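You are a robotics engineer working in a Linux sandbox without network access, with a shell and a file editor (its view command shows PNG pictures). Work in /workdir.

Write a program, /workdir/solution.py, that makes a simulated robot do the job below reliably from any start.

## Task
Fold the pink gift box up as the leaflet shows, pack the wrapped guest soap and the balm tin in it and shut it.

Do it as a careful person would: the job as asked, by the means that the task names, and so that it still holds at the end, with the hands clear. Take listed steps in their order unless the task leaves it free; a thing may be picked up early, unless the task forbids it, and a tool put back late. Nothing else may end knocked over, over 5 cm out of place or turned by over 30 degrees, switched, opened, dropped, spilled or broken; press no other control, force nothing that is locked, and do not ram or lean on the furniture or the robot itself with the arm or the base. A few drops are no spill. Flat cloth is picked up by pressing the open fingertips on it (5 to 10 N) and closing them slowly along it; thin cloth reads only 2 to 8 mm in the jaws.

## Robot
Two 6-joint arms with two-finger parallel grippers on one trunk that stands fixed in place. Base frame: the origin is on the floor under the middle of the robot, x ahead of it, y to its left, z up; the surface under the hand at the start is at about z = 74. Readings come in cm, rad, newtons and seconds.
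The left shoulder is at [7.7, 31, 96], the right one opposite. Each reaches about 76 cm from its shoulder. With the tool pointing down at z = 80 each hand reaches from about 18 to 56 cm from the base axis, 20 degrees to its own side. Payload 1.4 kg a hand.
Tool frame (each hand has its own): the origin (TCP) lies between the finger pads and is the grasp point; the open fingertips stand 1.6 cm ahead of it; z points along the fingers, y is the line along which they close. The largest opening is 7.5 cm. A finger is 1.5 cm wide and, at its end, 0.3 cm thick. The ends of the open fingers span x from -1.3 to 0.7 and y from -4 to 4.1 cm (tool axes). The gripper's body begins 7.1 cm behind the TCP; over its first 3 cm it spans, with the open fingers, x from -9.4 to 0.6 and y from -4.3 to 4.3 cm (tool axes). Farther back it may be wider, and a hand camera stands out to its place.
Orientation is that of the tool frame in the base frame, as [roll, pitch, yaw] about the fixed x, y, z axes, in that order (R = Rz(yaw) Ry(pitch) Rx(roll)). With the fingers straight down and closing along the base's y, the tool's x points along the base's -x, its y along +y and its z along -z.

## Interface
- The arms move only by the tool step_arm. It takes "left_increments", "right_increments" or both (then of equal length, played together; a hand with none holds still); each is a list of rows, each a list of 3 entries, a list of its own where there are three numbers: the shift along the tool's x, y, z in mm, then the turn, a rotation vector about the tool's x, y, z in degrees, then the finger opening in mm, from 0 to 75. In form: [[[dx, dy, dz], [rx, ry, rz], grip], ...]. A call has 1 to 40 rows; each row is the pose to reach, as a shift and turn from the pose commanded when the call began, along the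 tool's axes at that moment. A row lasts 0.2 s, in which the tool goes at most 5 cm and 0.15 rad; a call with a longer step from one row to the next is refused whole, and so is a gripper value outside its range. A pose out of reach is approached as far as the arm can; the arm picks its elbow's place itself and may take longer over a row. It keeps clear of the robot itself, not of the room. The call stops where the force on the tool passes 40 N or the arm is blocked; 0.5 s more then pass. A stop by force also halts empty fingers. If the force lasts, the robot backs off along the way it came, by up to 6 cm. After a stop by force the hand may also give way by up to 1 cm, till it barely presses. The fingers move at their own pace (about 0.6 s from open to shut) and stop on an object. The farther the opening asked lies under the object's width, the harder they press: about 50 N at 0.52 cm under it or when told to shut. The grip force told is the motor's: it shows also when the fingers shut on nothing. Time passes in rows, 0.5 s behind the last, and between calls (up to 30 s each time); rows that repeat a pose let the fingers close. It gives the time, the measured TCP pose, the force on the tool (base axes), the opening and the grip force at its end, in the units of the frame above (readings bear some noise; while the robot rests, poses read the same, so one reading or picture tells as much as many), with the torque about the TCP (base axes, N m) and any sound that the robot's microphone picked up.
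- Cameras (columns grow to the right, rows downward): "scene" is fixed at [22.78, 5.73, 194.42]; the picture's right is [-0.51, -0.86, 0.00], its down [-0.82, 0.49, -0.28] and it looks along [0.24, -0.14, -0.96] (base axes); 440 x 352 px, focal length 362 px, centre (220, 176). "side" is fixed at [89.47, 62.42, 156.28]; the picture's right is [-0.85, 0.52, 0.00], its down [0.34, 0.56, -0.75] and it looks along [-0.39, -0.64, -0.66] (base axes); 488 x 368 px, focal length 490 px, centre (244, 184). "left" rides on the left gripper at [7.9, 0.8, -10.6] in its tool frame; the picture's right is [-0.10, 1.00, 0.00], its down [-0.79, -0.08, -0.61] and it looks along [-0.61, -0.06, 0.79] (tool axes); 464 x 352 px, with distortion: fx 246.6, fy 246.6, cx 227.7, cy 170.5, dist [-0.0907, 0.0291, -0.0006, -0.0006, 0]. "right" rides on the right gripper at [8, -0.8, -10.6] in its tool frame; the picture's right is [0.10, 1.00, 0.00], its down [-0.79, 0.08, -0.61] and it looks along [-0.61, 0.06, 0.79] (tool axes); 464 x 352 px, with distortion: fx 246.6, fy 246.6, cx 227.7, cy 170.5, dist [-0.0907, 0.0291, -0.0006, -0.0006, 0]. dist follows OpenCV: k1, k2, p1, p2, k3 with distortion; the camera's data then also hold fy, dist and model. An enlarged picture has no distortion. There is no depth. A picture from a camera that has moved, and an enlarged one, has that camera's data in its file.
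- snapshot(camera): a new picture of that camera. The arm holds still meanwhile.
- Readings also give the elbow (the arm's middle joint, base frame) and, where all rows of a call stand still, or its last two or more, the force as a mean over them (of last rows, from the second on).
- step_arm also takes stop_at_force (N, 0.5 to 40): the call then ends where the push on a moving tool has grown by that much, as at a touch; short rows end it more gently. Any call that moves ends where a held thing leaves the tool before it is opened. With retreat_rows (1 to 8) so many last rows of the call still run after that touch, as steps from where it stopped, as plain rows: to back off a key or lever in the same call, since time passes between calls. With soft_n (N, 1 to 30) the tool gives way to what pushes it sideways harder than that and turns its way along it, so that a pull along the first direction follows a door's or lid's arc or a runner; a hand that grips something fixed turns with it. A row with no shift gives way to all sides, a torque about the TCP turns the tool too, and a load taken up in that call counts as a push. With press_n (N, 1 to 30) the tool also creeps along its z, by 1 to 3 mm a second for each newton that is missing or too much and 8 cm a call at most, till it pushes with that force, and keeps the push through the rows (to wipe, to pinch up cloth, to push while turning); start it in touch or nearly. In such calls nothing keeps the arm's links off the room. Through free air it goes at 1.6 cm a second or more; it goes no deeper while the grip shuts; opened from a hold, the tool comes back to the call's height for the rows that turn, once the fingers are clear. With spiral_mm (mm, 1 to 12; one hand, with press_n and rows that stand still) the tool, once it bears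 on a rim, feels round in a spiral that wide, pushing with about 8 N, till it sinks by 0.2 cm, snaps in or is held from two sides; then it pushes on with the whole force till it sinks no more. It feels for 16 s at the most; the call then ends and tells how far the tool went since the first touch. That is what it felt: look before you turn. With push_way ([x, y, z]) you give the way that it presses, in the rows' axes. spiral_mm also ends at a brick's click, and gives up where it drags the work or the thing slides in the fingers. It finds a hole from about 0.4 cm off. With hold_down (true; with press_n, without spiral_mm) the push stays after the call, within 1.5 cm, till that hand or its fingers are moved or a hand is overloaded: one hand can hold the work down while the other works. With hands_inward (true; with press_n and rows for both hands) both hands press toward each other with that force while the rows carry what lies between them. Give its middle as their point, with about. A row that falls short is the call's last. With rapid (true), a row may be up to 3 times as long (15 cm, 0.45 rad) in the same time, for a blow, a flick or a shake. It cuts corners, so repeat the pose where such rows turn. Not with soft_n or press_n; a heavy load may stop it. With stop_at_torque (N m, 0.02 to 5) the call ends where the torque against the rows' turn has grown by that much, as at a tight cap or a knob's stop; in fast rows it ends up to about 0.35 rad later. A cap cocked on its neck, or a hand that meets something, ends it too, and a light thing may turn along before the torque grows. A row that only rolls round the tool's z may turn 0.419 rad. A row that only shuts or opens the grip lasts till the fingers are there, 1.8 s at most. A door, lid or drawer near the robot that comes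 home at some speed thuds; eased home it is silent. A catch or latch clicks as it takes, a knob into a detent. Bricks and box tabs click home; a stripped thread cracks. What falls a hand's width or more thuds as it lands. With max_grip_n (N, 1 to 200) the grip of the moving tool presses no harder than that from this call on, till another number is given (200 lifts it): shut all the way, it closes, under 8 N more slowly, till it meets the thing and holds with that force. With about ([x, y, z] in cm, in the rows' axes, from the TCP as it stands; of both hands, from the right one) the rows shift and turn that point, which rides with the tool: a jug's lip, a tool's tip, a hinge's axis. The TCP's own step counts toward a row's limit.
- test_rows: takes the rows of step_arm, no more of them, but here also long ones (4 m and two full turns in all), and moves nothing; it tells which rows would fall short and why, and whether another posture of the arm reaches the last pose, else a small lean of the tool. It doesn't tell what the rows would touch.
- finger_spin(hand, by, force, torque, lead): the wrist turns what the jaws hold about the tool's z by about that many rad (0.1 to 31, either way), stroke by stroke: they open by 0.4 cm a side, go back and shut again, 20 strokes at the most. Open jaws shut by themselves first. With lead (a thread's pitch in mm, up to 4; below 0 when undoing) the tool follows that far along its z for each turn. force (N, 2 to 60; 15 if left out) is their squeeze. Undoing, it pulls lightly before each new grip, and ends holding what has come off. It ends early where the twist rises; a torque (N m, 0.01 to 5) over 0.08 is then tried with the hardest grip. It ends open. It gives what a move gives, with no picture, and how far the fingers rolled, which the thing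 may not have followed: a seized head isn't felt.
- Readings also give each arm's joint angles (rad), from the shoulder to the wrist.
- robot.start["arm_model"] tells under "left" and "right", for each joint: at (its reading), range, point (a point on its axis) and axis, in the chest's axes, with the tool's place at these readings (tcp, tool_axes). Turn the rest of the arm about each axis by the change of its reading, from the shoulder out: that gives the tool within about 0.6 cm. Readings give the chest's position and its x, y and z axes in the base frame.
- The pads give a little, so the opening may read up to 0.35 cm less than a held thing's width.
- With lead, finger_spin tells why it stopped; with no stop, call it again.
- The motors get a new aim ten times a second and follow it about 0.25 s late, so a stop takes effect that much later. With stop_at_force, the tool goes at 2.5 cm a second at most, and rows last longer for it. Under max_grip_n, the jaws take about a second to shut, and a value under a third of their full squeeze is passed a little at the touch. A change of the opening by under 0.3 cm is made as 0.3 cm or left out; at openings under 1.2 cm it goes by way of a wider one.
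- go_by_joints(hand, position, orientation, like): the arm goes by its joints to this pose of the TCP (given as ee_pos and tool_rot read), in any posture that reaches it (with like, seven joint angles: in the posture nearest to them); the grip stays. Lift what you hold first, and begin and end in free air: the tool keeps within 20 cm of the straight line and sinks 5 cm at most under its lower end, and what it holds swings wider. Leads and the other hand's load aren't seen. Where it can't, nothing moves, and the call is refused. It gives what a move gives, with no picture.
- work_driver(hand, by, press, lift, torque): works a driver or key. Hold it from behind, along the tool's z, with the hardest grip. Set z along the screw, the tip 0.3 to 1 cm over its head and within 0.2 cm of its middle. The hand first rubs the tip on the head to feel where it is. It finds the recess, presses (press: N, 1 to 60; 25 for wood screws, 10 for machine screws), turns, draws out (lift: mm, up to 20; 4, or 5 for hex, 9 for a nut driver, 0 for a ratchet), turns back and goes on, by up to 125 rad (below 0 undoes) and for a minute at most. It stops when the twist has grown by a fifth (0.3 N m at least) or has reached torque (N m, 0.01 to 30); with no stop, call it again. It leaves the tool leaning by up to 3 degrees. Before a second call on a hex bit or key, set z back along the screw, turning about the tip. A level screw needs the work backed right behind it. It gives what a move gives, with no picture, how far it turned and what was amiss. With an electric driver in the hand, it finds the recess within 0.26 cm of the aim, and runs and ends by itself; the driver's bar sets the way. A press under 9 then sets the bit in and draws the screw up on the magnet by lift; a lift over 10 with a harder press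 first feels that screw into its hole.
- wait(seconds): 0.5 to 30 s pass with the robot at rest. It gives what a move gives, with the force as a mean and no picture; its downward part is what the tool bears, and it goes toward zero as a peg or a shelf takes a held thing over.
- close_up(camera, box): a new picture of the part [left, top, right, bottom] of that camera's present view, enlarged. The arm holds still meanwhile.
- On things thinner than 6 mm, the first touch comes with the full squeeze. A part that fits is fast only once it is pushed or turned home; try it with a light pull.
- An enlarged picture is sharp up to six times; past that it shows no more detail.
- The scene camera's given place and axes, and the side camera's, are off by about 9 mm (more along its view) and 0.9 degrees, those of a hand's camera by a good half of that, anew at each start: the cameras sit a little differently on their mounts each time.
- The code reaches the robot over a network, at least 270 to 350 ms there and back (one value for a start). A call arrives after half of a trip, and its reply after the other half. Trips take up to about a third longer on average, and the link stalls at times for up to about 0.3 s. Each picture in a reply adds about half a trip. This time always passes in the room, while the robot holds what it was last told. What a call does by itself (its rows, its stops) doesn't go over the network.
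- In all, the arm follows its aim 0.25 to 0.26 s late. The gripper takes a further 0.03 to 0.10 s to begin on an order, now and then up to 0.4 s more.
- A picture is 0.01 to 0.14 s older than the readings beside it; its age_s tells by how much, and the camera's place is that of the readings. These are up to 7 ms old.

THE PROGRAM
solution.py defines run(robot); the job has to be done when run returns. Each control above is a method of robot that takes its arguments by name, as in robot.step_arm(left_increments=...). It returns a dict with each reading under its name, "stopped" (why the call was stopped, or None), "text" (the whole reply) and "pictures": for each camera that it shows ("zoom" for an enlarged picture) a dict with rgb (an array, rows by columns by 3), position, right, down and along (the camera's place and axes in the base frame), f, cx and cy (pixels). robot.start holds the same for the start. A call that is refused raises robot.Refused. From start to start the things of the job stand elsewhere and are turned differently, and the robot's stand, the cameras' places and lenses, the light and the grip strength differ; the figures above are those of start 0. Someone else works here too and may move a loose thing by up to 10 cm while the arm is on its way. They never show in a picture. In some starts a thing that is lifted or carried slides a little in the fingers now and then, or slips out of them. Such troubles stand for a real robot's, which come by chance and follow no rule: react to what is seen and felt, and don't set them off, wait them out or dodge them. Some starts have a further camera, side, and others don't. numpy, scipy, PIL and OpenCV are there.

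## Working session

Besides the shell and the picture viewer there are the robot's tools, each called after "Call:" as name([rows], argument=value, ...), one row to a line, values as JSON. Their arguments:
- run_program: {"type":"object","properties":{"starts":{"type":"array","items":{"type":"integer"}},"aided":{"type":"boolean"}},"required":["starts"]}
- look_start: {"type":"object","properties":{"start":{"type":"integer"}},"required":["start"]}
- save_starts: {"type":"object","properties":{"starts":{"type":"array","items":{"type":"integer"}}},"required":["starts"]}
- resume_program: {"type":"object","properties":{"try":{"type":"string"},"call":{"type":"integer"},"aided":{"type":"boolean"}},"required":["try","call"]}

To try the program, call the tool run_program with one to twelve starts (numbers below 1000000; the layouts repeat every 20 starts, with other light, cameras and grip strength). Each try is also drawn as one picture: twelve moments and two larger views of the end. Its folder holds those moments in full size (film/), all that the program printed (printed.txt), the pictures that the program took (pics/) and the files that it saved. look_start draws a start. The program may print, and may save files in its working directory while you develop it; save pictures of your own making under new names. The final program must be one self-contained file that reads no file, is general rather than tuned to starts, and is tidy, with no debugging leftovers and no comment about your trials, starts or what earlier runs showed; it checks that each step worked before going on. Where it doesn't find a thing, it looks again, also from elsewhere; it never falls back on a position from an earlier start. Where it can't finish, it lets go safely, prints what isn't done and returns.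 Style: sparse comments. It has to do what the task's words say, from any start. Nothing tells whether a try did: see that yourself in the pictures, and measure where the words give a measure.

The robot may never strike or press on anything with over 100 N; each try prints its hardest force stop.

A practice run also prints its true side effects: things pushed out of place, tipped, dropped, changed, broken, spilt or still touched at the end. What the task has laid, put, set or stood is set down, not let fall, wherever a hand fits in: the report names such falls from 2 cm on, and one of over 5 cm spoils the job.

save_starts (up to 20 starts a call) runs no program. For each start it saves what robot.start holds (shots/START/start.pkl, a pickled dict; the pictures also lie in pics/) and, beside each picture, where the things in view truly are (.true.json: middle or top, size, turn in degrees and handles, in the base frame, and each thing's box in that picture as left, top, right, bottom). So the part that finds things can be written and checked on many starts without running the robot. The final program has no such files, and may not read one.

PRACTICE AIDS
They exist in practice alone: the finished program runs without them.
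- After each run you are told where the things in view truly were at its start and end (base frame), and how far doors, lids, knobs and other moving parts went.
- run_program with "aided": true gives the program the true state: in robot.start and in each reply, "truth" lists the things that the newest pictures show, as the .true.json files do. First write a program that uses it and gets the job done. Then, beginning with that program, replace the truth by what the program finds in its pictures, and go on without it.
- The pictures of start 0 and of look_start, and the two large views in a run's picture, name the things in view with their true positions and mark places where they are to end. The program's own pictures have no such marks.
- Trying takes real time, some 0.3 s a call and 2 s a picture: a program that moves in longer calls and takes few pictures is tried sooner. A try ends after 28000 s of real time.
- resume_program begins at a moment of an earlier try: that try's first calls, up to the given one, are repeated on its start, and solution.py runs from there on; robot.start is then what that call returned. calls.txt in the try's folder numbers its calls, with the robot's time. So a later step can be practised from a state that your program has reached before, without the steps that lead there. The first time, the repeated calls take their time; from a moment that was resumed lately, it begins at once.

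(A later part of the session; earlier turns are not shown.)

```bash
cd /workdir && ls && wc -l src/*.py dev.py
```

```text
__pycache__
box0.py
cal.pkl
ck
dbg.py
dev.py
env.py
ex
geo.py
kin0.py
lib0.py
mk.sh
mont.py
pics
rect.py
runs
shots
solution.py
src
start0
t1.py
t10.py
t11.py
t12.py
t13.py
t14.py
t15.py
t16.py
t17.py
t18.py
t19.py
t2.py
t20.py
t21.py
t3.py
t4.py
t5.py
t6.py
t7.py
t8.py
t9.py
v
vis0.py
   88 src/10_geom.py
   91 src/20_box.py
  199 src/30_vision.py
  183 src/40_arm.py
  241 src/50_rig.py
  144 src/55_plan.py
  143 src/60_moves.py
  149 src/70_job.py
   84 dev.py
 1322 total
```

```bash
cd /workdir && cat src/10_geom.py src/20_box.py src/30_vision.py
```

```text
import cv2
import numpy as np
from numpy.linalg import inv, norm
from scipy.optimize import least_squares
from scipy.spatial import cKDTree
from scipy.spatial.transform import Rotation

TABLE = 74.0
DOWN = np.diag([-1.0, 1, -1])


class Trouble(Exception):
    """A step could not be done."""


# ---------------------------------------------------------------- geometry

def rmat(w):
    return Rotation.from_rotvec(w).as_matrix()


def rvec(R):
    return Rotation.from_matrix(R).as_rotvec()


def rx(a):
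    return rmat(np.radians([a, 0, 0]))


def ry(a):
    return rmat(np.radians([0, a, 0]))


def rz(a):
    return rmat(np.radians([0, 0, a]))


def sin(a):
    return np.sin(np.radians(a))


def cos(a):
    return np.cos(np.radians(a))


def wrap(a):
    return (a + 180) % 360 - 180


def pose(R=np.eye(3), p=(0, 0, 0)):
    T = np.eye(4)
    T[:3, :3], T[:3, 3] = R, p
    return T


def shift(x=0, y=0, z=0):
    return pose(p=(x, y, z))


def nudge(x):
    return pose(rmat(x[3:6]), x[:3])


def twist(T):
    return np.r_[T[:3, 3], rvec(T[:3, :3])]


def about(point, R):
    return pose(R, point - R @ point)


def apply(T, points):
    return np.asarray(points) @ T[:3, :3].T + T[:3, 3]


def spread(poses, points):
    return points @ np.swapaxes(poses[..., :3, :3], -1, -2) + poses[..., None, :3, 3]


def blend(A, B, t):
    R = A[:3, :3] @ rmat(t * rvec(A[:3, :3].T @ B[:3, :3]))
    return pose(R, (1 - t) * A[:3, 3] + t * B[:3, 3])


def cuboid(xs, ys, zs):
    return np.array([(x, y, z) for x in xs for y in ys for z in zs], float)


# ---------------------------------------------------------------- the box
# Box axes: u toward the lid, v to the left, z up. A state holds the floor's
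# x, y and yaw and, under each panel's name, the fold of its crease in degrees.

CARD = 0.3
SIDES = {1: 'L', -1: 'R'}


def make_panels():
    """Each panel's parent, a point on its crease, the crease's axis and its outline in the flat blank."""
    def flip(points, su, sv):
        return [(su * u, sv * v) for u, v in points]

    ear = [(5.95, 8.5), (5.95, 13.25), (6.4, 13.65), (10.7, 13.65), (12.15, 11.1), (12.25, 8.5)]
    wing = [(12.6, 7.7), (12.85, 8.8), (13.5, 10.1), (14.5, 11.4), (15.8, 12.55), (17.3, 13.55),
            (20.5, 13.55), (22.5, 7.7)]
    outer = [(-5.78, 8.82), (5.78, 8.82), (5.78, 15.63), (-5.78, 15.63)]
    top = [(-5.35, 15.63), (5.35, 15.63), (5.35, 16.32), (-5.35, 16.32)]
    inner = [(-5.35, 16.32), (5.35, 16.32), (5.1, 23.0), (-5.1, 23.0)]
    corner = [(27.4 + 2 * sin(a), 5.3 + 2 * cos(a)) for a in (0, 30, 60, 90)]
    notch = [(-12.45 + 1.05 * sin(a), 1.05 * cos(a)) for a in (0, 45, 90, 135, 180)]
    panels = {
        'floor': (None, (0, 0), (1, 0), [(-5.65, -8.82), (5.65, -8.82), (5.65, 8.82), (-5.65, 8.82)]),
        'front': ('floor', (-5.65, 0), (0, 1), [(-5.65, -8.5), (-5.65, 8.5), (-12.45, 8.5), *notch, (-12.45, -8.5)]),
        'back': ('floor', (5.65, 0), (0, -1), [(5.65, -8.5), (5.65, 8.5), (12.45, 8.5), (12.45, -8.5)]),
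        'lid': ('back', (12.45, 0), (0, -1), [(12.45, -7.75), (12.45, 7.75), (23.3, 7.75), (23.3, -7.75)]),
        'tuck': ('lid', (23.3, 0), (0, -1), [(23.3, -7.3), (23.3, 7.3), *corner, *flip(corner, 1, -1)[::-1]])}
    for k, side in SIDES.items():
        panels['front ear' + side] = ('front', (0, 8.5 * k), (k, 0), flip(ear, -1, k))
        panels['back ear' + side] = ('back', (0, 8.5 * k), (k, 0), flip(ear, 1, k))
        panels['wing' + side] = ('lid', (0, 7.7 * k), (k, 0), flip(wing, 1, k))
        panels['outer' + side] = ('floor', (0, 8.82 * k), (k, 0), flip(outer, 1, k))
        panels['top' + side] = ('outer' + side, (0, 15.63 * k), (k, 0), flip(top, 1, k))
        panels['inner' + side] = ('top' + side, (0, 16.32 * k), (k, 0), flip(inner, 1, k))
    return panels


PANELS = make_panels()
NAMES = list(PANELS)
OUTLINES = [np.c_[p[3], np.zeros(len(p[3]))] for p in PANELS.values()]


def box_axes(state):
    return pose(rz(state['yaw']), (state['x'], state['y'], TABLE))


def panel_frames(state):
    """For each panel, the map from the flat blank to the base frame."""
    frames = {None: box_axes(state) @ shift(z=CARD / 2)}
    for name, (parent, pivot, axis, _) in PANELS.items():
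        R = rmat(np.array([*axis, 0.0]) * np.radians(state.get(name, 0)))
        frames[name] = frames[parent] @ about(np.array([*pivot, 0.0]), R)
    return np.array([frames[name] for name in NAMES])


def panel_corners(state):
    return [apply(T, outline) for T, outline in zip(panel_frames(state), OUTLINES)]


def make_rim(spacing=0.5):
    """Points along all outlines and slots: their panels, places and outward normals."""
    rows = []
    for i, outline in enumerate(OUTLINES):
        poly = outline[:, :2]
        after = np.roll(poly, -1, 0)
        turn = np.sign(np.sum(poly[:, 0] * after[:, 1] - poly[:, 1] * after[:, 0]))
        for a, b in zip(poly, after):
            t = (b - a) / norm(b - a)
            n = max(1, int(norm(b - a) / spacing))
            rows += [[i, *(a + (k + 0.5) / n * (b - a)), turn * t[1], -turn * t[0]] for k in range(n)]
    for u in (-2.93, 2.93):
        for v in (-8.17, 8.17):
            for du in (-0.7, -0.35, 0, 0.35, 0.7):
                rows += [[0, u + du, v + 0.23, 0, -1], [0, u + du, v - 0.23, 0, 1]]
            rows += [[0, u + 1.17, v, -1, 0], [0, u - 1.17, v, 1, 0]]
    rows = np.array(rows)
    return rows[:, 0].astype(int), rows[:, 1:3], rows[:, 3:5]


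def half_planes(outline):
    hull = cv2.convexHull(np.float32(outline[:, :2]))[:, 0].astype(float)
    t = np.roll(hull, -1, 0) - hull
    n = np.c_[t[:, 1], -t[:, 0]] / norm(t, axis=1)[:, None]
    n *= np.sign(np.sum(n * (hull - hull.mean(0)), 1))[:, None]
    return n, np.sum(n * hull, 1)


RIM_PANEL, RIM_UV, RIM_OUT = make_rim()
BOUNDS = [half_planes(outline) for outline in OUTLINES]


# ---------------------------------------------------------------- pictures

def sample(image, px):
    px = np.float32(px)
    return cv2.remap(image, px[..., 0], px[..., 1], cv2.INTER_LINEAR, borderMode=cv2.BORDER_REPLICATE)


def camera_pose(picture):
    R = np.array([picture['right'], picture['down'], picture['along']]).T
    return pose(Rotation.from_matrix(R).as_matrix(), picture['position'])


class View:
    """A picture with its camera's pose T, its pinkness and the parts that the robot hides."""

    def __init__(self, picture, T):
        self.rgb, self.T = picture['rgb'], T
        self.h, self.w = self.rgb.shape[:2]
        self.f, self.dist = picture['f'], picture.get('dist')
        self.centre = np.array([picture['cx'], picture['cy']]) - 0.5
        R, G, B = cv2.split(cv2.GaussianBlur(self.rgb.astype(np.float32), (0, 0), 0.8) + 8)
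        gate = np.clip((np.log(B / G) + 0.3) / 0.15, 0, 1) * np.clip((0.95 - np.log(R / G)) / 0.2, 0, 1)
        self.pink = np.maximum(R + B - 2 * G, 0) * gate
        self.card = (np.log(R / G) > 0.2) & (gate > 0.5) & (R > B) & (self.pink > 15)
        self.hidden = np.zeros((self.h, self.w), np.uint8)

    def depth(self, points):
        return (points - self.T[:3, 3]) @ self.T[:3, 2]

    def project(self, points, T=None):
        T = self.T if T is None else T
        Q = (points - T[:3, 3]) @ T[:3, :3]
        x, y = (Q[..., i] / np.maximum(Q[..., 2], 0.5) for i in (0, 1))
        if self.dist is not None:
            k1, k2, p1, p2 = self.dist[:4]
            r2 = np.minimum(x * x + y * y, 2.5)
            k = 1 + k1 * r2 + k2 * r2 * r2
            x, y = (x * k + 2 * p1 * x * y + p2 * (r2 + 2 * x * x),
                    y * k + 2 * p2 * x * y + p1 * (r2 + 2 * y * y))
        return np.stack([x, y], -1) * self.f + self.centre

    def shows(self, points, border=3):
        px = self.project(points)
        ok = (self.depth(points) > 3) & (px > border).all(-1) & (px < np.array([self.w, self.h]) - border - 1).all(-1)
        ok[ok] = self.hidden[px[ok][:, 1].astype(int), px[ok][:, 0].astype(int)] == 0
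        return ok

    def on_plane(self, px, z):
        xy = (np.asarray(px, float).reshape(-1, 2) - self.centre) / self.f
        if self.dist is not None:
            xy = cv2.undistortPoints(xy[:, None], np.eye(3), np.array(self.dist))[:, 0]
        rays = np.c_[xy, np.ones(len(xy))] @ self.T[:3, :3].T
        return self.T[:3, 3] + rays * ((z - self.T[2, 3]) / rays[:, 2])[:, None]

    def hide(self, hulls, grow=4):
        for points in hulls:
            points = points[self.depth(points) > 1.5]
            if len(points) > 2:
                hull = cv2.convexHull(np.clip(self.project(points), -5000, 5000).astype(np.int32))
                cv2.fillConvexPoly(self.hidden, hull, 1)
                cv2.polylines(self.hidden, [hull], True, 1, 2 * grow)


class TableMap:
    """A grid over the table; rows run along x and columns along y."""

    def __init__(self, cell, z=TABLE):
        self.cell, self.origin = cell, np.array([-15.0, -85.0])
        X, Y = np.meshgrid(np.arange(-15, 100, cell), np.arange(-85, 70, cell), indexing='ij')
        self.points = np.stack([X, Y, np.full_like(X, z)], -1)

    def pixels(self, points):
        return ((np.asarray(points)[..., :2] - self.origin) / self.cell)[..., ::-1]

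    def draw(self, view, image):
        return sample(image, view.project(self.points))


def find_blank(view, near=None):
    """The place of the flat blank that fits the card seen best, and how much of it shows as card."""
    grid = TableMap(0.6, TABLE + CARD)
    seen = view.shows(grid.points)
    evidence = (grid.draw(view, np.float32(view.card)) * 2 - 1) * seen
    allowed = np.ones_like(seen) if near is None else norm(grid.points[..., :2] - (near['x'], near['y']), axis=-1) < 8
    best = (-np.inf, None)
    for yaw in np.arange(-180, 180, 3) if near is None else near['yaw'] + np.arange(-10, 11, 2):
        shape = np.zeros((105, 105), np.float32)
        for corners in panel_corners({'x': 0, 'y': 0, 'yaw': yaw}):
            cv2.fillPoly(shape, [np.int32(np.round(corners[:, 1::-1] / grid.cell + 52))], 1)
        score = np.where(allowed, cv2.filter2D(evidence, -1, shape, borderType=cv2.BORDER_CONSTANT), -np.inf)
        at = np.unravel_index(np.argmax(score), score.shape)
        if score[at] / shape.sum() > best[0]:
            best = (score[at] / shape.sum(), {'x': grid.points[at][0], 'y': grid.points[at][1], 'yaw': float(yaw)})
    return best[1], best[0]


def ray_hits(frames, eye, points):
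    """The part of the way from the eye to each point at which each panel is met."""
    hits = np.full((len(frames), len(points)), np.inf)
    for i, (T, (normals, limits)) in enumerate(zip(frames, BOUNDS)):
        e, d = (eye - T[:3, 3]) @ T[:3, :3], (points - eye) @ T[:3, :3]
        t = (np.sign(e[2]) * CARD / 2 - e[2]) / np.where(abs(d[:, 2]) < 1e-9, 1e-9, d[:, 2])
        inside = ((e[:2] + t[:, None] * d[:, :2]) @ normals.T < limits + 0.03).all(1) & (t > 0)
        hits[i, inside] = t[inside]
    return hits


def place_points(frames, panel, local):
    return np.einsum('nij,nj->ni', frames[panel, :3, :3], local) + frames[panel, :3, 3]


class Rim:
    """The card's edges that a view should show, matched to the edges found up to reach pixels off."""

    def __init__(self, view, state, reach):
        self.view = view
        frames, eye = panel_frames(state), view.T[:3, 3]
        facing = np.sign(np.einsum('ij,ij->i', eye - frames[:, :3, 3], frames[:, :3, 2]))
        local = np.c_[RIM_UV, facing[RIM_PANEL] * CARD / 2]
        P = place_points(frames, RIM_PANEL, local)
        out = np.einsum('nij,nj->ni', frames[RIM_PANEL, :3, :2], RIM_OUT)
        px = view.project(P)
        along = view.project(P + 0.05 * np.cross(frames[RIM_PANEL, :3, 2], out)) - px
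        normal = np.c_[along[:, 1], -along[:, 0]] / (norm(along, axis=1)[:, None] + 1e-9)
        breadth = np.sum(normal * (view.project(P + 0.05 * out) - px), 1) * 20
        normal *= np.sign(breadth)[:, None]
        ok = view.shows(P) & (abs(breadth) * view.depth(P) > 0.15 * view.f)
        distance = norm(P - eye, axis=1)
        hits = ray_hits(frames, eye, P - 0.1 * out)
        hits[RIM_PANEL, np.arange(len(P))] = np.inf
        ok &= (hits.min(0) - 1) * distance > -0.25
        hits = ray_hits(frames, eye, P + 0.4 * out)
        hits[0, (RIM_PANEL == 0) & (abs(RIM_UV) < (5, 8.5)).all(1)] = np.inf
        ok &= (hits.min(0) - 1) * distance > 0.8
        self.panel, self.local, self.px, self.normal = RIM_PANEL[ok], local[ok], px[ok], normal[ok]
        self.seen, self.weight = self.px, np.zeros(0)
        if ok.any():
            self.match(reach)

    def match(self, reach):
        steps = np.arange(-reach - 2, reach + 3)
        px = self.px[:, None] + steps[None, :, None] * self.normal[:, None]
        m, hidden = sample(self.view.pink, px), sample(self.view.hidden, px) > 0
        drop = m[:, 1:-3] - m[:, 3:-1] + 0.5 * (m[:, :-4] - m[:, 4:])
        drop /= 1.5 * np.maximum(m[:, :-4], m[:, 1:-3]) + 20
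        drop[hidden[:, 4:] | hidden[:, :-4]] = 0
        steps = steps[2:-2]
        k = np.clip(np.argmax(drop * (1 - 0.4 * (steps / reach) ** 2), 1), 1, len(steps) - 2)
        a, b, c = (drop[np.arange(len(k)), k + j] for j in (-1, 0, 1))
        offset = steps[k] + np.clip(0.5 * (a - c) / np.minimum(a - 2 * b + c, -1e-6), -1, 1)
        self.seen = self.px + offset[:, None] * self.normal
        self.weight = np.clip((b - 0.1) / 0.25, 0, 1)

    def error(self, frames, T=None):
        px = self.view.project(place_points(frames, self.panel, self.local), T)
        return np.sum((px - self.seen) * self.normal, 1)


def robust_fit(error, weight, x, sigma, scale, rounds=2):
    """Fits x, held toward zero by sigma; returns x and its information matrix."""
    for _ in range(rounds):
        e = error(x)
        J = np.stack([(error(x + 1e-3 * s * d) - e) / (1e-3 * s) for s, d in zip(sigma, np.eye(len(x)))], 1)
        step = np.zeros(len(x))
        for _ in range(4):
            w = weight / (1 + ((e + J @ step) / scale) ** 2) ** 2 / (2 * scale) ** 2
            H = J.T @ (J * w[:, None]) + np.diag(sigma ** -2.0)
            step = -np.linalg.solve(H, J.T @ (w * e) + x / sigma ** 2)
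        x = x + step
    return x, H


def locate_camera(view, state):
    """Moves the view's camera till the box fits; returns the pose's information matrix, or None."""
    start, frames, x = view.T, panel_frames(state), np.zeros(6)
    for reach in (24, 14, 8, 4, 3):
        rim = Rim(view, state, reach)
        if len(rim.weight) < 80:
            return None
        x, H = robust_fit(lambda x: rim.error(frames, start @ nudge(x)), rim.weight, x,
                          np.repeat([1.5, 0.05], 3), reach / 3)
        view.T = start @ nudge(x)
    return H if np.mean((rim.weight > 0.3) & (abs(rim.error(frames)) < 2)) > 0.65 else None


def fingertip_ray(picture):
    """Where the one dark finger in an enlarged picture ends, on the camera's unit plane."""
    f, level = picture['f'], cv2.GaussianBlur(picture['rgb'].max(2), (0, 0), 1.0)
    quarter = len(level) // 4
    dark = level < 0.6 * np.percentile(level[-quarter:], 5) + 0.4 * np.median(level[:quarter])
    n, labels, stats, _ = cv2.connectedComponentsWithStats(
        cv2.morphologyEx(np.uint8(dark), cv2.MORPH_OPEN, np.ones((5, 5))))
    if n < 2:
        return None
    rows, cols = np.nonzero(labels == 1 + np.argmax(stats[1:, 4]))
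    end = rows < rows.min() + 0.01 * f
    return np.array([cols[end].mean() + 0.5 - picture['cx'], rows[end].mean() - 0.006 * f + 0.5 - picture['cy']]) / f
```

```bash
cd /workdir && cat src/40_arm.py src/50_rig.py
```

```text
# ---------------------------------------------------------------- the arms
# A hand's pose is that of the tool's axes at the middle of the fingertips.

TIP = shift(z=1.6)
BEAM = cuboid((-6, 16), (-43, 43), (82, 89.3))
SHOULDER = cuboid((0, 12), (25, 35), (89, 103))
BALL = cuboid((-1, 0, 1), (-1, 0, 1), (-1, 0, 1))
BALL = BALL[BALL.any(1)] / norm(BALL[BALL.any(1)], axis=1)[:, None]

# Errors of an arm: joint zeros, sag under weight, base shift and tilt, camera shift and turn.
USUAL_ERROR = np.r_[np.zeros(6), 0.001, 0.001, 0.005, 0.011, np.zeros(11)]
ERROR_SPREAD = np.r_[[0.02] * 6, 0.003, 0.003, 0.01, 0.01, [0.4] * 3, [0.005] * 2, [0.8] * 3, [0.012] * 3]
JOINT_STIFFNESS = np.array([80, 80, 80, 10, 10, 10.0])


class Step:
    """A hand's pose, its opening in cm (None: as before), and the force and torque (N cm) that it should exert."""

    def __init__(self, pose, grip=None, force=(0, 0, 0), torque=(0, 0, 0)):
        self.pose, self.grip, self.force, self.torque = pose, grip, np.array(force, float), np.array(torque, float)

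    def toward(self, other, t):
        return Step(blend(self.pose, other.pose, t), self.grip + t * (other.grip - self.grip),
                    self.force + t * (other.force - self.force), self.torque + t * (other.torque - self.torque))

    def push(self, force, point):
        """The same step with a further force, exerted at that point."""
        return Step(self.pose, self.grip, self.force + force, self.torque + np.cross(point - self.pose[:3, 3], force))

    def placed(self, T):
        return Step(T @ self.pose, self.grip, T[:3, :3] @ self.force, T[:3, :3] @ self.torque)


def hand_hulls(width):
    """Convex parts of a hand in its own axes: fingers, body, motor, stalk and camera."""
    parts = []
    for k in (-1, 1):
        rings = [cuboid((x, 0.6), (k * width / 2, k * (width / 2 + thick)), (z,))
                 for z, x, thick in ((0, -0.6, 0.3), (-5, -3.8, 1.6), (-8.7, -8.5, 2.2))]
        parts += [np.r_[rings[0], rings[1]], np.r_[rings[1], rings[2]]]
    return parts + [cuboid((-9.4, 0.6), (-4.3, 4.3), (-8.7, -12)), cuboid((-8, -0.8), (-3.6, 3.6), (-12, -19)),
                    cuboid((0, 8), (-1.3, 1.3), (-11.5, -14)), cuboid((6.5, 11), (-2.6, 2.6), (-11, -15.5))]


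def hand_balls(width):
    """Balls that fill a hand, as rows of x, y, z and radius in its own axes."""
    balls = []
    for z in (-0.15, -0.9, -1.7, -2.7, -3.8, -5, -6.3, -7.6):
        r, x = (np.interp(-z, (0, 5, 8.7), values) for values in ((0.15, 0.8, 1.1), (-0.6, -3.8, -8.5)))
        balls += [(x, k * (width / 2 + r), z, r) for x in np.linspace(x + r, 0.6 - r, 2 + int(-z / 2.6)) for k in (-1, 1)]
    balls += [(*p, 1.8) for p in cuboid((-7.8, -4.4, -1), (-2.7, 0, 2.7), (-10.4,))]
    balls += [(x, 0, -12.6, 1.3) for x in (1.5, 3.5, 5.5)]
    return np.array(balls + [(8.7, 0, -13, 2.3), (-4.4, 0, -14, 3.8), (-4.4, 0, -18.2, 4)])


class Arm:
    """An arm's kinematics, its errors, its readings and the pose it was last told."""

    def __init__(self, start, name):
        self.name, self.side = name, 1 if name == 'left' else -1
        model = start['arm_model'][name]
        chest = pose(np.array(start['chest axes']).T, start['chest position'])
        self.live = [i for i, axis in enumerate(model['axis']) if any(axis)]
        self.zero, self.range = np.array(model['at'])[self.live], np.array(model['range'])[self.live]
        self.points = apply(chest, np.array(model['point'])[self.live])
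        axes = np.array(model['axis'])[self.live] @ chest[:3, :3].T
        self.axes = axes / norm(axes, axis=1)[:, None]
        self.skews = np.cross(np.eye(3), self.axes[:, None])
        self.home = chest @ pose(Rotation.from_matrix(np.array(model['tool_axes']).T).as_matrix(), model['tcp'])
        T, p, _ = self.chain(np.radians([0, 0, 90, 0, 90, 0]))
        self.shoulder, self.offset = np.r_[p[0, :2], p[1, 2]], p[1, 0] - p[0, 0]
        self.upper, self.fore, self.neck = norm(p[2] - p[1]), norm(p[3] - p[2]), p[4, 0] - p[3, 0]
        self.crook = np.arctan2(p[3, 2] - p[2, 2], p[3, 0] - p[2, 0])
        self.wrist = apply(inv(T @ TIP), p[3] + (self.neck, 0, 0))
        self.error = USUAL_ERROR.copy()
        self.note(start)
        self.mount = inv(self.read) @ camera_pose(start['pictures'][name])
        self.aim, self.step = self.read, Step(self.now(), self.width)

    def note(self, reply):
        self.q = np.array(reply[self.name + '_joint angles'])[self.live]
        self.read = pose(Rotation.from_euler('xyz', reply[self.name + '_tool_rot']).as_matrix(),
                         reply[self.name + '_ee_pos'])
        self.width, self.force = reply[self.name + '_width'], np.array(reply[self.name + '_wrist_force'])

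    def chain(self, q):
        """The tool's pose and each joint's point and axis, for one set of joint angles or many."""
        angles = (q - self.zero)[..., None, None]
        R = np.eye(3) + np.sin(angles) * self.skews + (1 - np.cos(angles)) * (self.skews @ self.skews)
        links = np.zeros(q.shape + (4, 4))
        links[..., :3, :3], links[..., 3, 3] = R, 1
        links[..., :3, 3] = self.points - (R @ self.points[..., None])[..., 0]
        for j in range(1, 6):
            links[..., j, :, :] = links[..., j - 1, :, :] @ links[..., j, :, :]
        points = (links[..., :3, :3] @ self.points[..., None])[..., 0] + links[..., :3, 3]
        return links[..., 5, :, :] @ self.home, points, (links[..., :3, :3] @ self.axes[..., None])[..., 0]

    def balls(self, poses, width):
        """Centres and radii of balls that fill the hand and the forearm at these poses."""
        hand, q = hand_balls(width), self.joints(poses)[0]
        centres = spread(poses, hand[:, :3])
        swing, lean = -self.side * q[:, 0], q[:, 1]
        r = self.offset + self.upper * np.sin(lean)
        elbow = self.shoulder + np.c_[r * np.cos(swing), r * np.sin(swing), self.upper * np.cos(lean)]
        pitch = q[:, 1] + q[:, 2] + q[:, 3] - np.pi / 2
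        wrist = centres[:, -1] - self.neck * np.c_[np.cos(pitch) * np.cos(swing), np.cos(pitch) * np.sin(swing), -np.sin(pitch)]
        forearm = np.stack([wrist + t * (elbow - wrist) for t in np.linspace(0, 1, 6)], 1)
        return np.concatenate([centres, forearm], 1), np.r_[hand[:, 3], [4.5] * 6]

    def joints(self, poses):
        """Joint angles for hand poses, and the room left to the limits in rad (below 0: out of reach)."""
        R = poses[..., :3, :3]
        w = poses[..., :3, 3] + R @ self.wrist - self.shoulder
        swing = np.arctan2(w[..., 1], w[..., 0])
        c, s = np.cos(swing)[..., None], np.sin(swing)[..., None]
        ahead, aside = c * R[..., 0, :] + s * R[..., 1, :], c * R[..., 1, :] - s * R[..., 0, :]
        pitch = np.arctan2(-R[..., 2, 2], ahead[..., 2])
        pitch = np.where(pitch < -np.pi / 2, pitch + 2 * np.pi, pitch)
        r = np.hypot(w[..., 0], w[..., 1]) - self.offset - self.neck * np.cos(pitch)
        z = w[..., 2] + self.neck * np.sin(pitch)
        span = np.hypot(r, z)
        bend = np.arccos(np.clip((span ** 2 - self.upper ** 2 - self.fore ** 2) / (2 * self.upper * self.fore), -1, 1))
        lean = np.arctan2(r, z) - np.arctan2(self.fore * np.sin(bend), self.upper + self.fore * np.cos(bend))
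        q = np.stack([-self.side * swing, lean, bend + self.crook, pitch - lean - bend - self.crook + np.pi / 2,
                      np.pi / 2 + self.side * np.arcsin(np.clip(aside[..., 2], -1, 1)),
                      self.side * np.arctan2(-aside[..., 0], aside[..., 1])], -1)
        room = np.minimum(q - self.range[:, 0], self.range[:, 1] - q).min(-1)
        return q, np.minimum(room, (self.upper + self.fore - 0.5 - span) / 10)

    def loads(self, q):
        """Rough torques of the arm's own weight on its joints, but for the first and the last."""
        T, p, axes = self.chain(q)
        hand = spread(T, np.array([[-4.35, 0, -9]]))
        centres = np.concatenate([(p[..., 1:3, :] + p[..., 2:4, :]) / 2, p[..., 4:, :], hand], -2)
        borne = np.triu(np.ones((4, 5))) * (1.3, 1.0, 0.45, 0.4, 0.7)
        levers = borne @ centres - borne.sum(1)[:, None] * p[..., 1:5, :]
        return np.sum(np.cross(levers, (0, 0, -0.0981)) * axes[..., 1:5, :], -1)

    def sag(self, q, error, loads=None):
        """How far the joints truly are from their readings."""
        loads = self.loads(q) if loads is None else loads
        return error[:6] + (error[6:10] * loads) @ np.eye(6)[1:5]

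    def base(self, error):
        return shift(*error[10:13]) @ about(self.shoulder, rmat([*error[13:15], 0]))

    def true_tool(self, q, error, loads=None):
        return self.base(error) @ self.chain(q + self.sag(q, error, loads))[0]

    def now(self):
        """Where the hand truly is."""
        return self.true_tool(self.q, self.error) @ inv(self.chain(self.q)[0]) @ self.read @ TIP

    def camera(self):
        return self.now() @ inv(TIP) @ self.mount @ nudge(self.error[15:])

    def give(self, q, force, torque):
        """How far the joints yield under a load at the fingertips."""
        T, points, axes = self.chain(q)
        return (np.cross(axes, (T @ TIP)[..., None, :3, 3] - points) @ force + axes @ torque) / 100 / JOINT_STIFFNESS

    def told(self, poses, force, torque):
        """The hand poses to command so that the hand truly comes to these, exerting that force and torque."""
        q = self.joints(inv(self.base(self.error)) @ poses)[0]
        q = q - self.sag(q, self.error)
        return self.chain(q + self.give(q, force, torque))[0] @ inv(self.true_tool(q, self.error)) @ poses

    def order(self, step):
        return self.told(step.pose, step.force, step.torque) @ inv(TIP)

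    def forget_aim(self):
        self.aim, self.step = self.read, Step(self.now(), self.step.grip)

    def hulls(self, own_view=False):
        T = self.now()
        parts = [apply(T, part) for part in hand_hulls(self.width)]
        if own_view:
            return parts[:5]
        p = self.chain(self.q)[1]
        p = [p[1], p[2], p[3], apply(T, self.wrist)]
        return parts + [np.r_[a + 5.5 * BALL, b + 5.5 * BALL] for a, b in zip(p, p[1:])]


def hand_points(width):
    parts = hand_hulls(width)
    return np.concatenate([np.unique((p[:, None] + p[None]).reshape(-1, 3) / 2, axis=0) for p in parts])


HAND = hand_points(7.5)


def beam_gap(poses):
    """The room between hands at these poses and the beam or the shoulders on it."""
    points = np.einsum('...ij,nj->...ni', poses[..., :3, :3], HAND) + poses[..., None, :3, 3]
    points[..., 1] = abs(points[..., 1])
    return np.min([norm(np.maximum(0, np.maximum(block.min(0) - points, points - block.max(0))), axis=-1).min(-1)
                   for block in (BEAM, SHOULDER)], 0)


def row_count(A, B, pace, turn):
    way = twist(inv(A) @ B)
    return max(norm(way[:3]) / pace, np.degrees(norm(way[3:])) / turn)


def lowest(T):
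    return apply(T, HAND)[:, 2].min() - TABLE


class Rig:
    """Moves the arms and takes pictures, allowing for the errors of arms and cameras."""

    def __init__(self, robot):
        self.robot = robot
        self.left, self.right = self.arms = Arm(robot.start, 'left'), Arm(robot.start, 'right')
        scene = robot.start['pictures']['scene']
        self.scene_picture, self.scene_pose = scene, camera_pose(scene)
        self.heard = ''

    def other(self, arm):
        return self.right if arm is self.left else self.left

    def play(self, rows, free=False, **options):
        """Runs a row of steps with each arm; False if the motion was cut short."""
        orders = {arm: [(arm.aim, arm.step.grip)] for arm in rows}
        for i in range(max(len(steps) for steps in rows.values())):
            steps = {arm: r[min(i, len(r) - 1)] for arm, r in rows.items()}
            ends = {arm: (orders[arm][-1][0], arm.order(step)) for arm, step in steps.items()}
            count = int(max(row_count(*e, 4.7, 8.2) for e in ends.values())) + 1
            for arm, step in steps.items():
                orders[arm] += [(blend(*ends[arm], (n + 1) / count), step.grip) for n in range(count)]
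                arm.step = step
        for first in range(1, len(orders[arm]), 40):
            arguments = dict(options)
            for arm, all_rows in orders.items():
                part = all_rows[first:first + 40]
                ways = [(twist(inv(arm.aim) @ T), grip) for T, grip in part]
                arguments[arm.name + '_increments'] = [
                    [(10 * w[:3]).tolist(), np.degrees(w[3:]).tolist(), float(np.clip(10 * grip, 0, 75))]
                    for w, grip in ways]
                arm.aim = part[-1][0]
            reply = self.robot.step_arm(**arguments)
            self.heard += reply['text']
            for arm in self.arms:
                arm.note(reply)
            if reply['stopped'] or 'out of reach' in reply['text']:
                for arm in orders:
                    arm.forget_aim()
                return False
        for arm in orders if free else ():
            arm.aim = blend(arm.aim, arm.read, 0.6)
        return True

    def move(self, paths, pace=2.0, turn=6.0, hold=1, **options):
        """Takes each hand through its steps on straight lines, in time with the other hand."""
        rows = {arm: [arm.step] for arm in paths}
        for i in range(max(len(path) for path in paths.values())):
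            legs = {}
            for arm, path in paths.items():
                a, b = rows[arm][-1], path[min(i, len(path) - 1)]
                legs[arm] = a, Step(b.pose, a.grip if b.grip is None else b.grip, b.force, b.torque)
            count = int(max(max(row_count(a.pose, b.pose, pace, turn), norm(a.force - b.force) / 2.5)
                            for a, b in legs.values())) + 1
            for arm, (a, b) in legs.items():
                rows[arm] += [a.toward(b, (n + 1) / count) for n in range(count)]
        return self.play({arm: r[1:] + r[-1:] * hold for arm, r in rows.items()}, **options)

    def route(self, arm, goal, clear):
        """Poses that lead through the air to the goal, with the hand that high over the table on the way."""
        def raised(T, height):
            best = T
            for rise in np.arange(1, height - lowest(T) + 1):
                for back in range(12):
                    inward = (arm.shoulder - T[:3, 3]) * (1, 1, 0)
                    higher = shift(*(inward / norm(inward) * back + (0, 0, rise))) @ T
                    if arm.joints(higher)[1] > 0.02:
                        best = higher
                        break
            return best

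        start = arm.step.pose
        for height in np.arange(clear, 36, 3):
            a, b = raised(start, height), raised(goal, height)
            qa, qb = arm.joints(a)[0], arm.joints(b)[0]
            across = [arm.chain(qa + t * (qb - qa))[0] @ TIP for t in np.linspace(0, 1, 9)[1:-1]]
            ends = min(beam_gap(start), beam_gap(goal), 2.5)
            if beam_gap(np.array(across)).min() >= ends and min(map(lowest, across)) > clear - 2:
                break
        return [a, *across, b, goal]

    def travel(self, goals, clear=10.0):
        """Brings each hand to its step by way of the given height."""
        for _ in range(2):
            rows = {}
            for arm, goal in goals.items():
                poses = [arm.step.pose, *self.route(arm, goal.pose, clear)]
                time = np.cumsum([0] + [row_count(A, B, 3.8, 7) + 1e-6 for A, B in zip(poses, poses[1:])])
                marks = np.interp(np.linspace(0, time[-1], int(time[-1]) + 2)[1:-1], time, np.arange(len(time)))
                rows[arm] = [Step(blend(poses[int(m)], poses[int(m) + 1], m % 1), goal.grip if m > 1 else arm.step.grip)
                             for m in marks] + [goal] * 3
            if self.play(rows, free=True):
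                return
        raise Trouble('an arm could not get where it was sent')

    def look(self, arm):
        view = View(self.robot.snapshot(camera=arm.name)['pictures'][arm.name], arm.camera())
        view.hide(arm.hulls(own_view=True) + self.other(arm).hulls() + [BEAM])
        return view

    def look_down(self, centre=None, size=50.0):
        """A view from the scene camera, enlarged to that size around a point."""
        if centre is None:
            picture = self.robot.snapshot(camera='scene')['pictures']['scene']
        else:
            whole = View(self.scene_picture, self.scene_pose)
            frame = np.array([whole.w, whole.h])
            half = frame / 2 * min(1, whole.f * size / whole.depth(centre) / whole.h)
            middle = np.clip(whole.project(np.asarray(centre)), half, frame - half)
            picture = self.robot.close_up(camera='scene', box=[*map(float, middle - half), *map(float, middle + half)])
            picture = picture['pictures']['zoom']
        view = View(picture, self.scene_pose)
        view.hide(self.left.hulls() + self.right.hulls() + [BEAM], 2)
        return view

    def rest_pose(self, arm):
        return Step(pose(rz(20 * arm.side) @ ry(-20) @ DOWN, (33, 48 * arm.side, TABLE + 20)), 7.5)

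    def rest(self, *arms, clear=10.0):
        self.travel({arm: self.rest_pose(arm) for arm in arms or self.arms}, clear)


class Calibration:
    """Learns the errors of both arms and all cameras from pictures of the flat blank and of the fingertips."""

    def __init__(self, rig):
        self.rig, self.sights, self.tips = rig, [], []
        self.scene_start = camera_pose(rig.scene_picture)

    def run(self):
        rig = self.rig
        self.blank, score = find_blank(rig.look_down())
        if score < 0.4:
            raise Trouble('the flat box was not found')
        centre = apply(box_axes(self.blank), (4, 0, 0))
        if not self.sight(None, rig.look_down(centre, 56)):
            raise Trouble('the flat box was not seen clearly')
        for arm in rig.right, rig.left:
            good = 0
            for goal in self.viewpoints(arm, centre):
                rig.travel({arm: Step(goal, 7.5)}, 7)
                if self.sight(arm, rig.look(arm)):
                    good += 1
                    if good == 1:
                        self.see_fingers(arm, goal)
                    if good < 3:
                        self.solve()
            rig.rest(arm)
            if good < 4:
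                raise Trouble('the %s camera did not see the flat box' % arm.name)
        return self.solve()

    def viewpoints(self, arm, centre):
        goals, k = [], -arm.side
        for yaw, tilt, lean, distance in ((10, 10, 0, 32), (0, 0, 20, 27), (0, 40, 10, 25), (45, 15, -10, 25),
                                          (90, 5, 10, 27), (90, 30, 15, 28), (60, 35, 20, 27)):
            R = rx(k * tilt) @ ry(-lean) @ rz(k * yaw) @ DOWN
            eye = pose(R) @ inv(TIP) @ arm.mount
            T = pose(R, centre - eye[:3, 3] - distance * eye[:3, 2])
            T = shift(z=max(0, 6 - lowest(T))) @ T
            moves = cuboid(range(-16, 17, 2), range(-24, 25, 2), range(0, 13, 3))
            poses = np.array([shift(*m) @ T for m in moves[np.argsort(norm(moves, axis=1))]])
            poses = poses[arm.joints(poses)[1] > 0.12]
            goals += [P for P in poses[:200] if beam_gap(P) > 3.5][:1]
        return goals

    def sight(self, arm, view):
        seen, _ = find_blank(view, self.blank)
        if sum(a is arm for a, *_ in self.sights) >= 2:
            seen = self.blank
        H = locate_camera(view, seen)
        if H is not None:
            scatter = inv(H) / 4 + np.diag([0.03] * 3 + [0.001] * 3) ** 2
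            posture = (arm.q, arm.loads(arm.q)) if arm else None
            self.sights.append((arm, posture, inv(view.T) @ box_axes(seen), np.linalg.cholesky(inv(scatter)).T))
        return H is not None

    def see_fingers(self, arm, goal):
        for grip, box, k in (7.5, [110, 110, 200, 190], -1), (7.5, [255, 110, 345, 190], 1), (0, [185, 110, 275, 190], 0):
            if grip != arm.step.grip:
                self.rig.move({arm: [Step(goal, grip)]}, hold=4)
            ray = fingertip_ray(self.rig.robot.close_up(camera=arm.name, box=box)['pictures']['zoom'])
            if ray is not None:
                self.tips.append((arm, (0.6, k * (arm.width / 2 + 0.13), 1.4), ray))

    def solve(self):
        """Fits all errors at once; returns the blank's place."""
        arms, blank = self.rig.arms, self.blank
        scatter = np.r_[ERROR_SPREAD, ERROR_SPREAD, [1.0] * 3, [0.016] * 3, 10, 10, 10]

        def unpack(x):
            x = x * scatter
            return (dict(zip(arms, x[:42].reshape(2, 21) + USUAL_ERROR)), self.scene_start @ nudge(x[42:48]),
                    {key: blank[key] + d for key, d in zip(('x', 'y', 'yaw'), x[48:])})

        def misfit(x):
            errors, scene, state = unpack(x)
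            to_box, parts = inv(box_axes(state)), [x]
            for arm, posture, box_seen, weight in self.sights:
                eye = scene
                if arm:
                    eye = arm.true_tool(posture[0], errors[arm], posture[1]) @ arm.mount @ nudge(errors[arm][15:])
                parts.append(weight @ twist(box_seen @ to_box @ eye))
            for arm, tip, ray in self.tips:
                p = apply(inv(arm.mount @ nudge(errors[arm][15:])), tip)
                parts.append((p[:2] / p[2] - ray) / 0.002)
            return np.concatenate(parts)

        fit = least_squares(misfit, np.zeros(len(scatter)), method='lm', max_nfev=4 * len(scatter), diff_step=None)
        errors, self.rig.scene_pose, self.blank = unpack(fit.x)
        for arm in arms:
            arm.error = errors[arm]
        self.misfit = np.sqrt(np.mean(fit.fun ** 2))
        return self.blank
```

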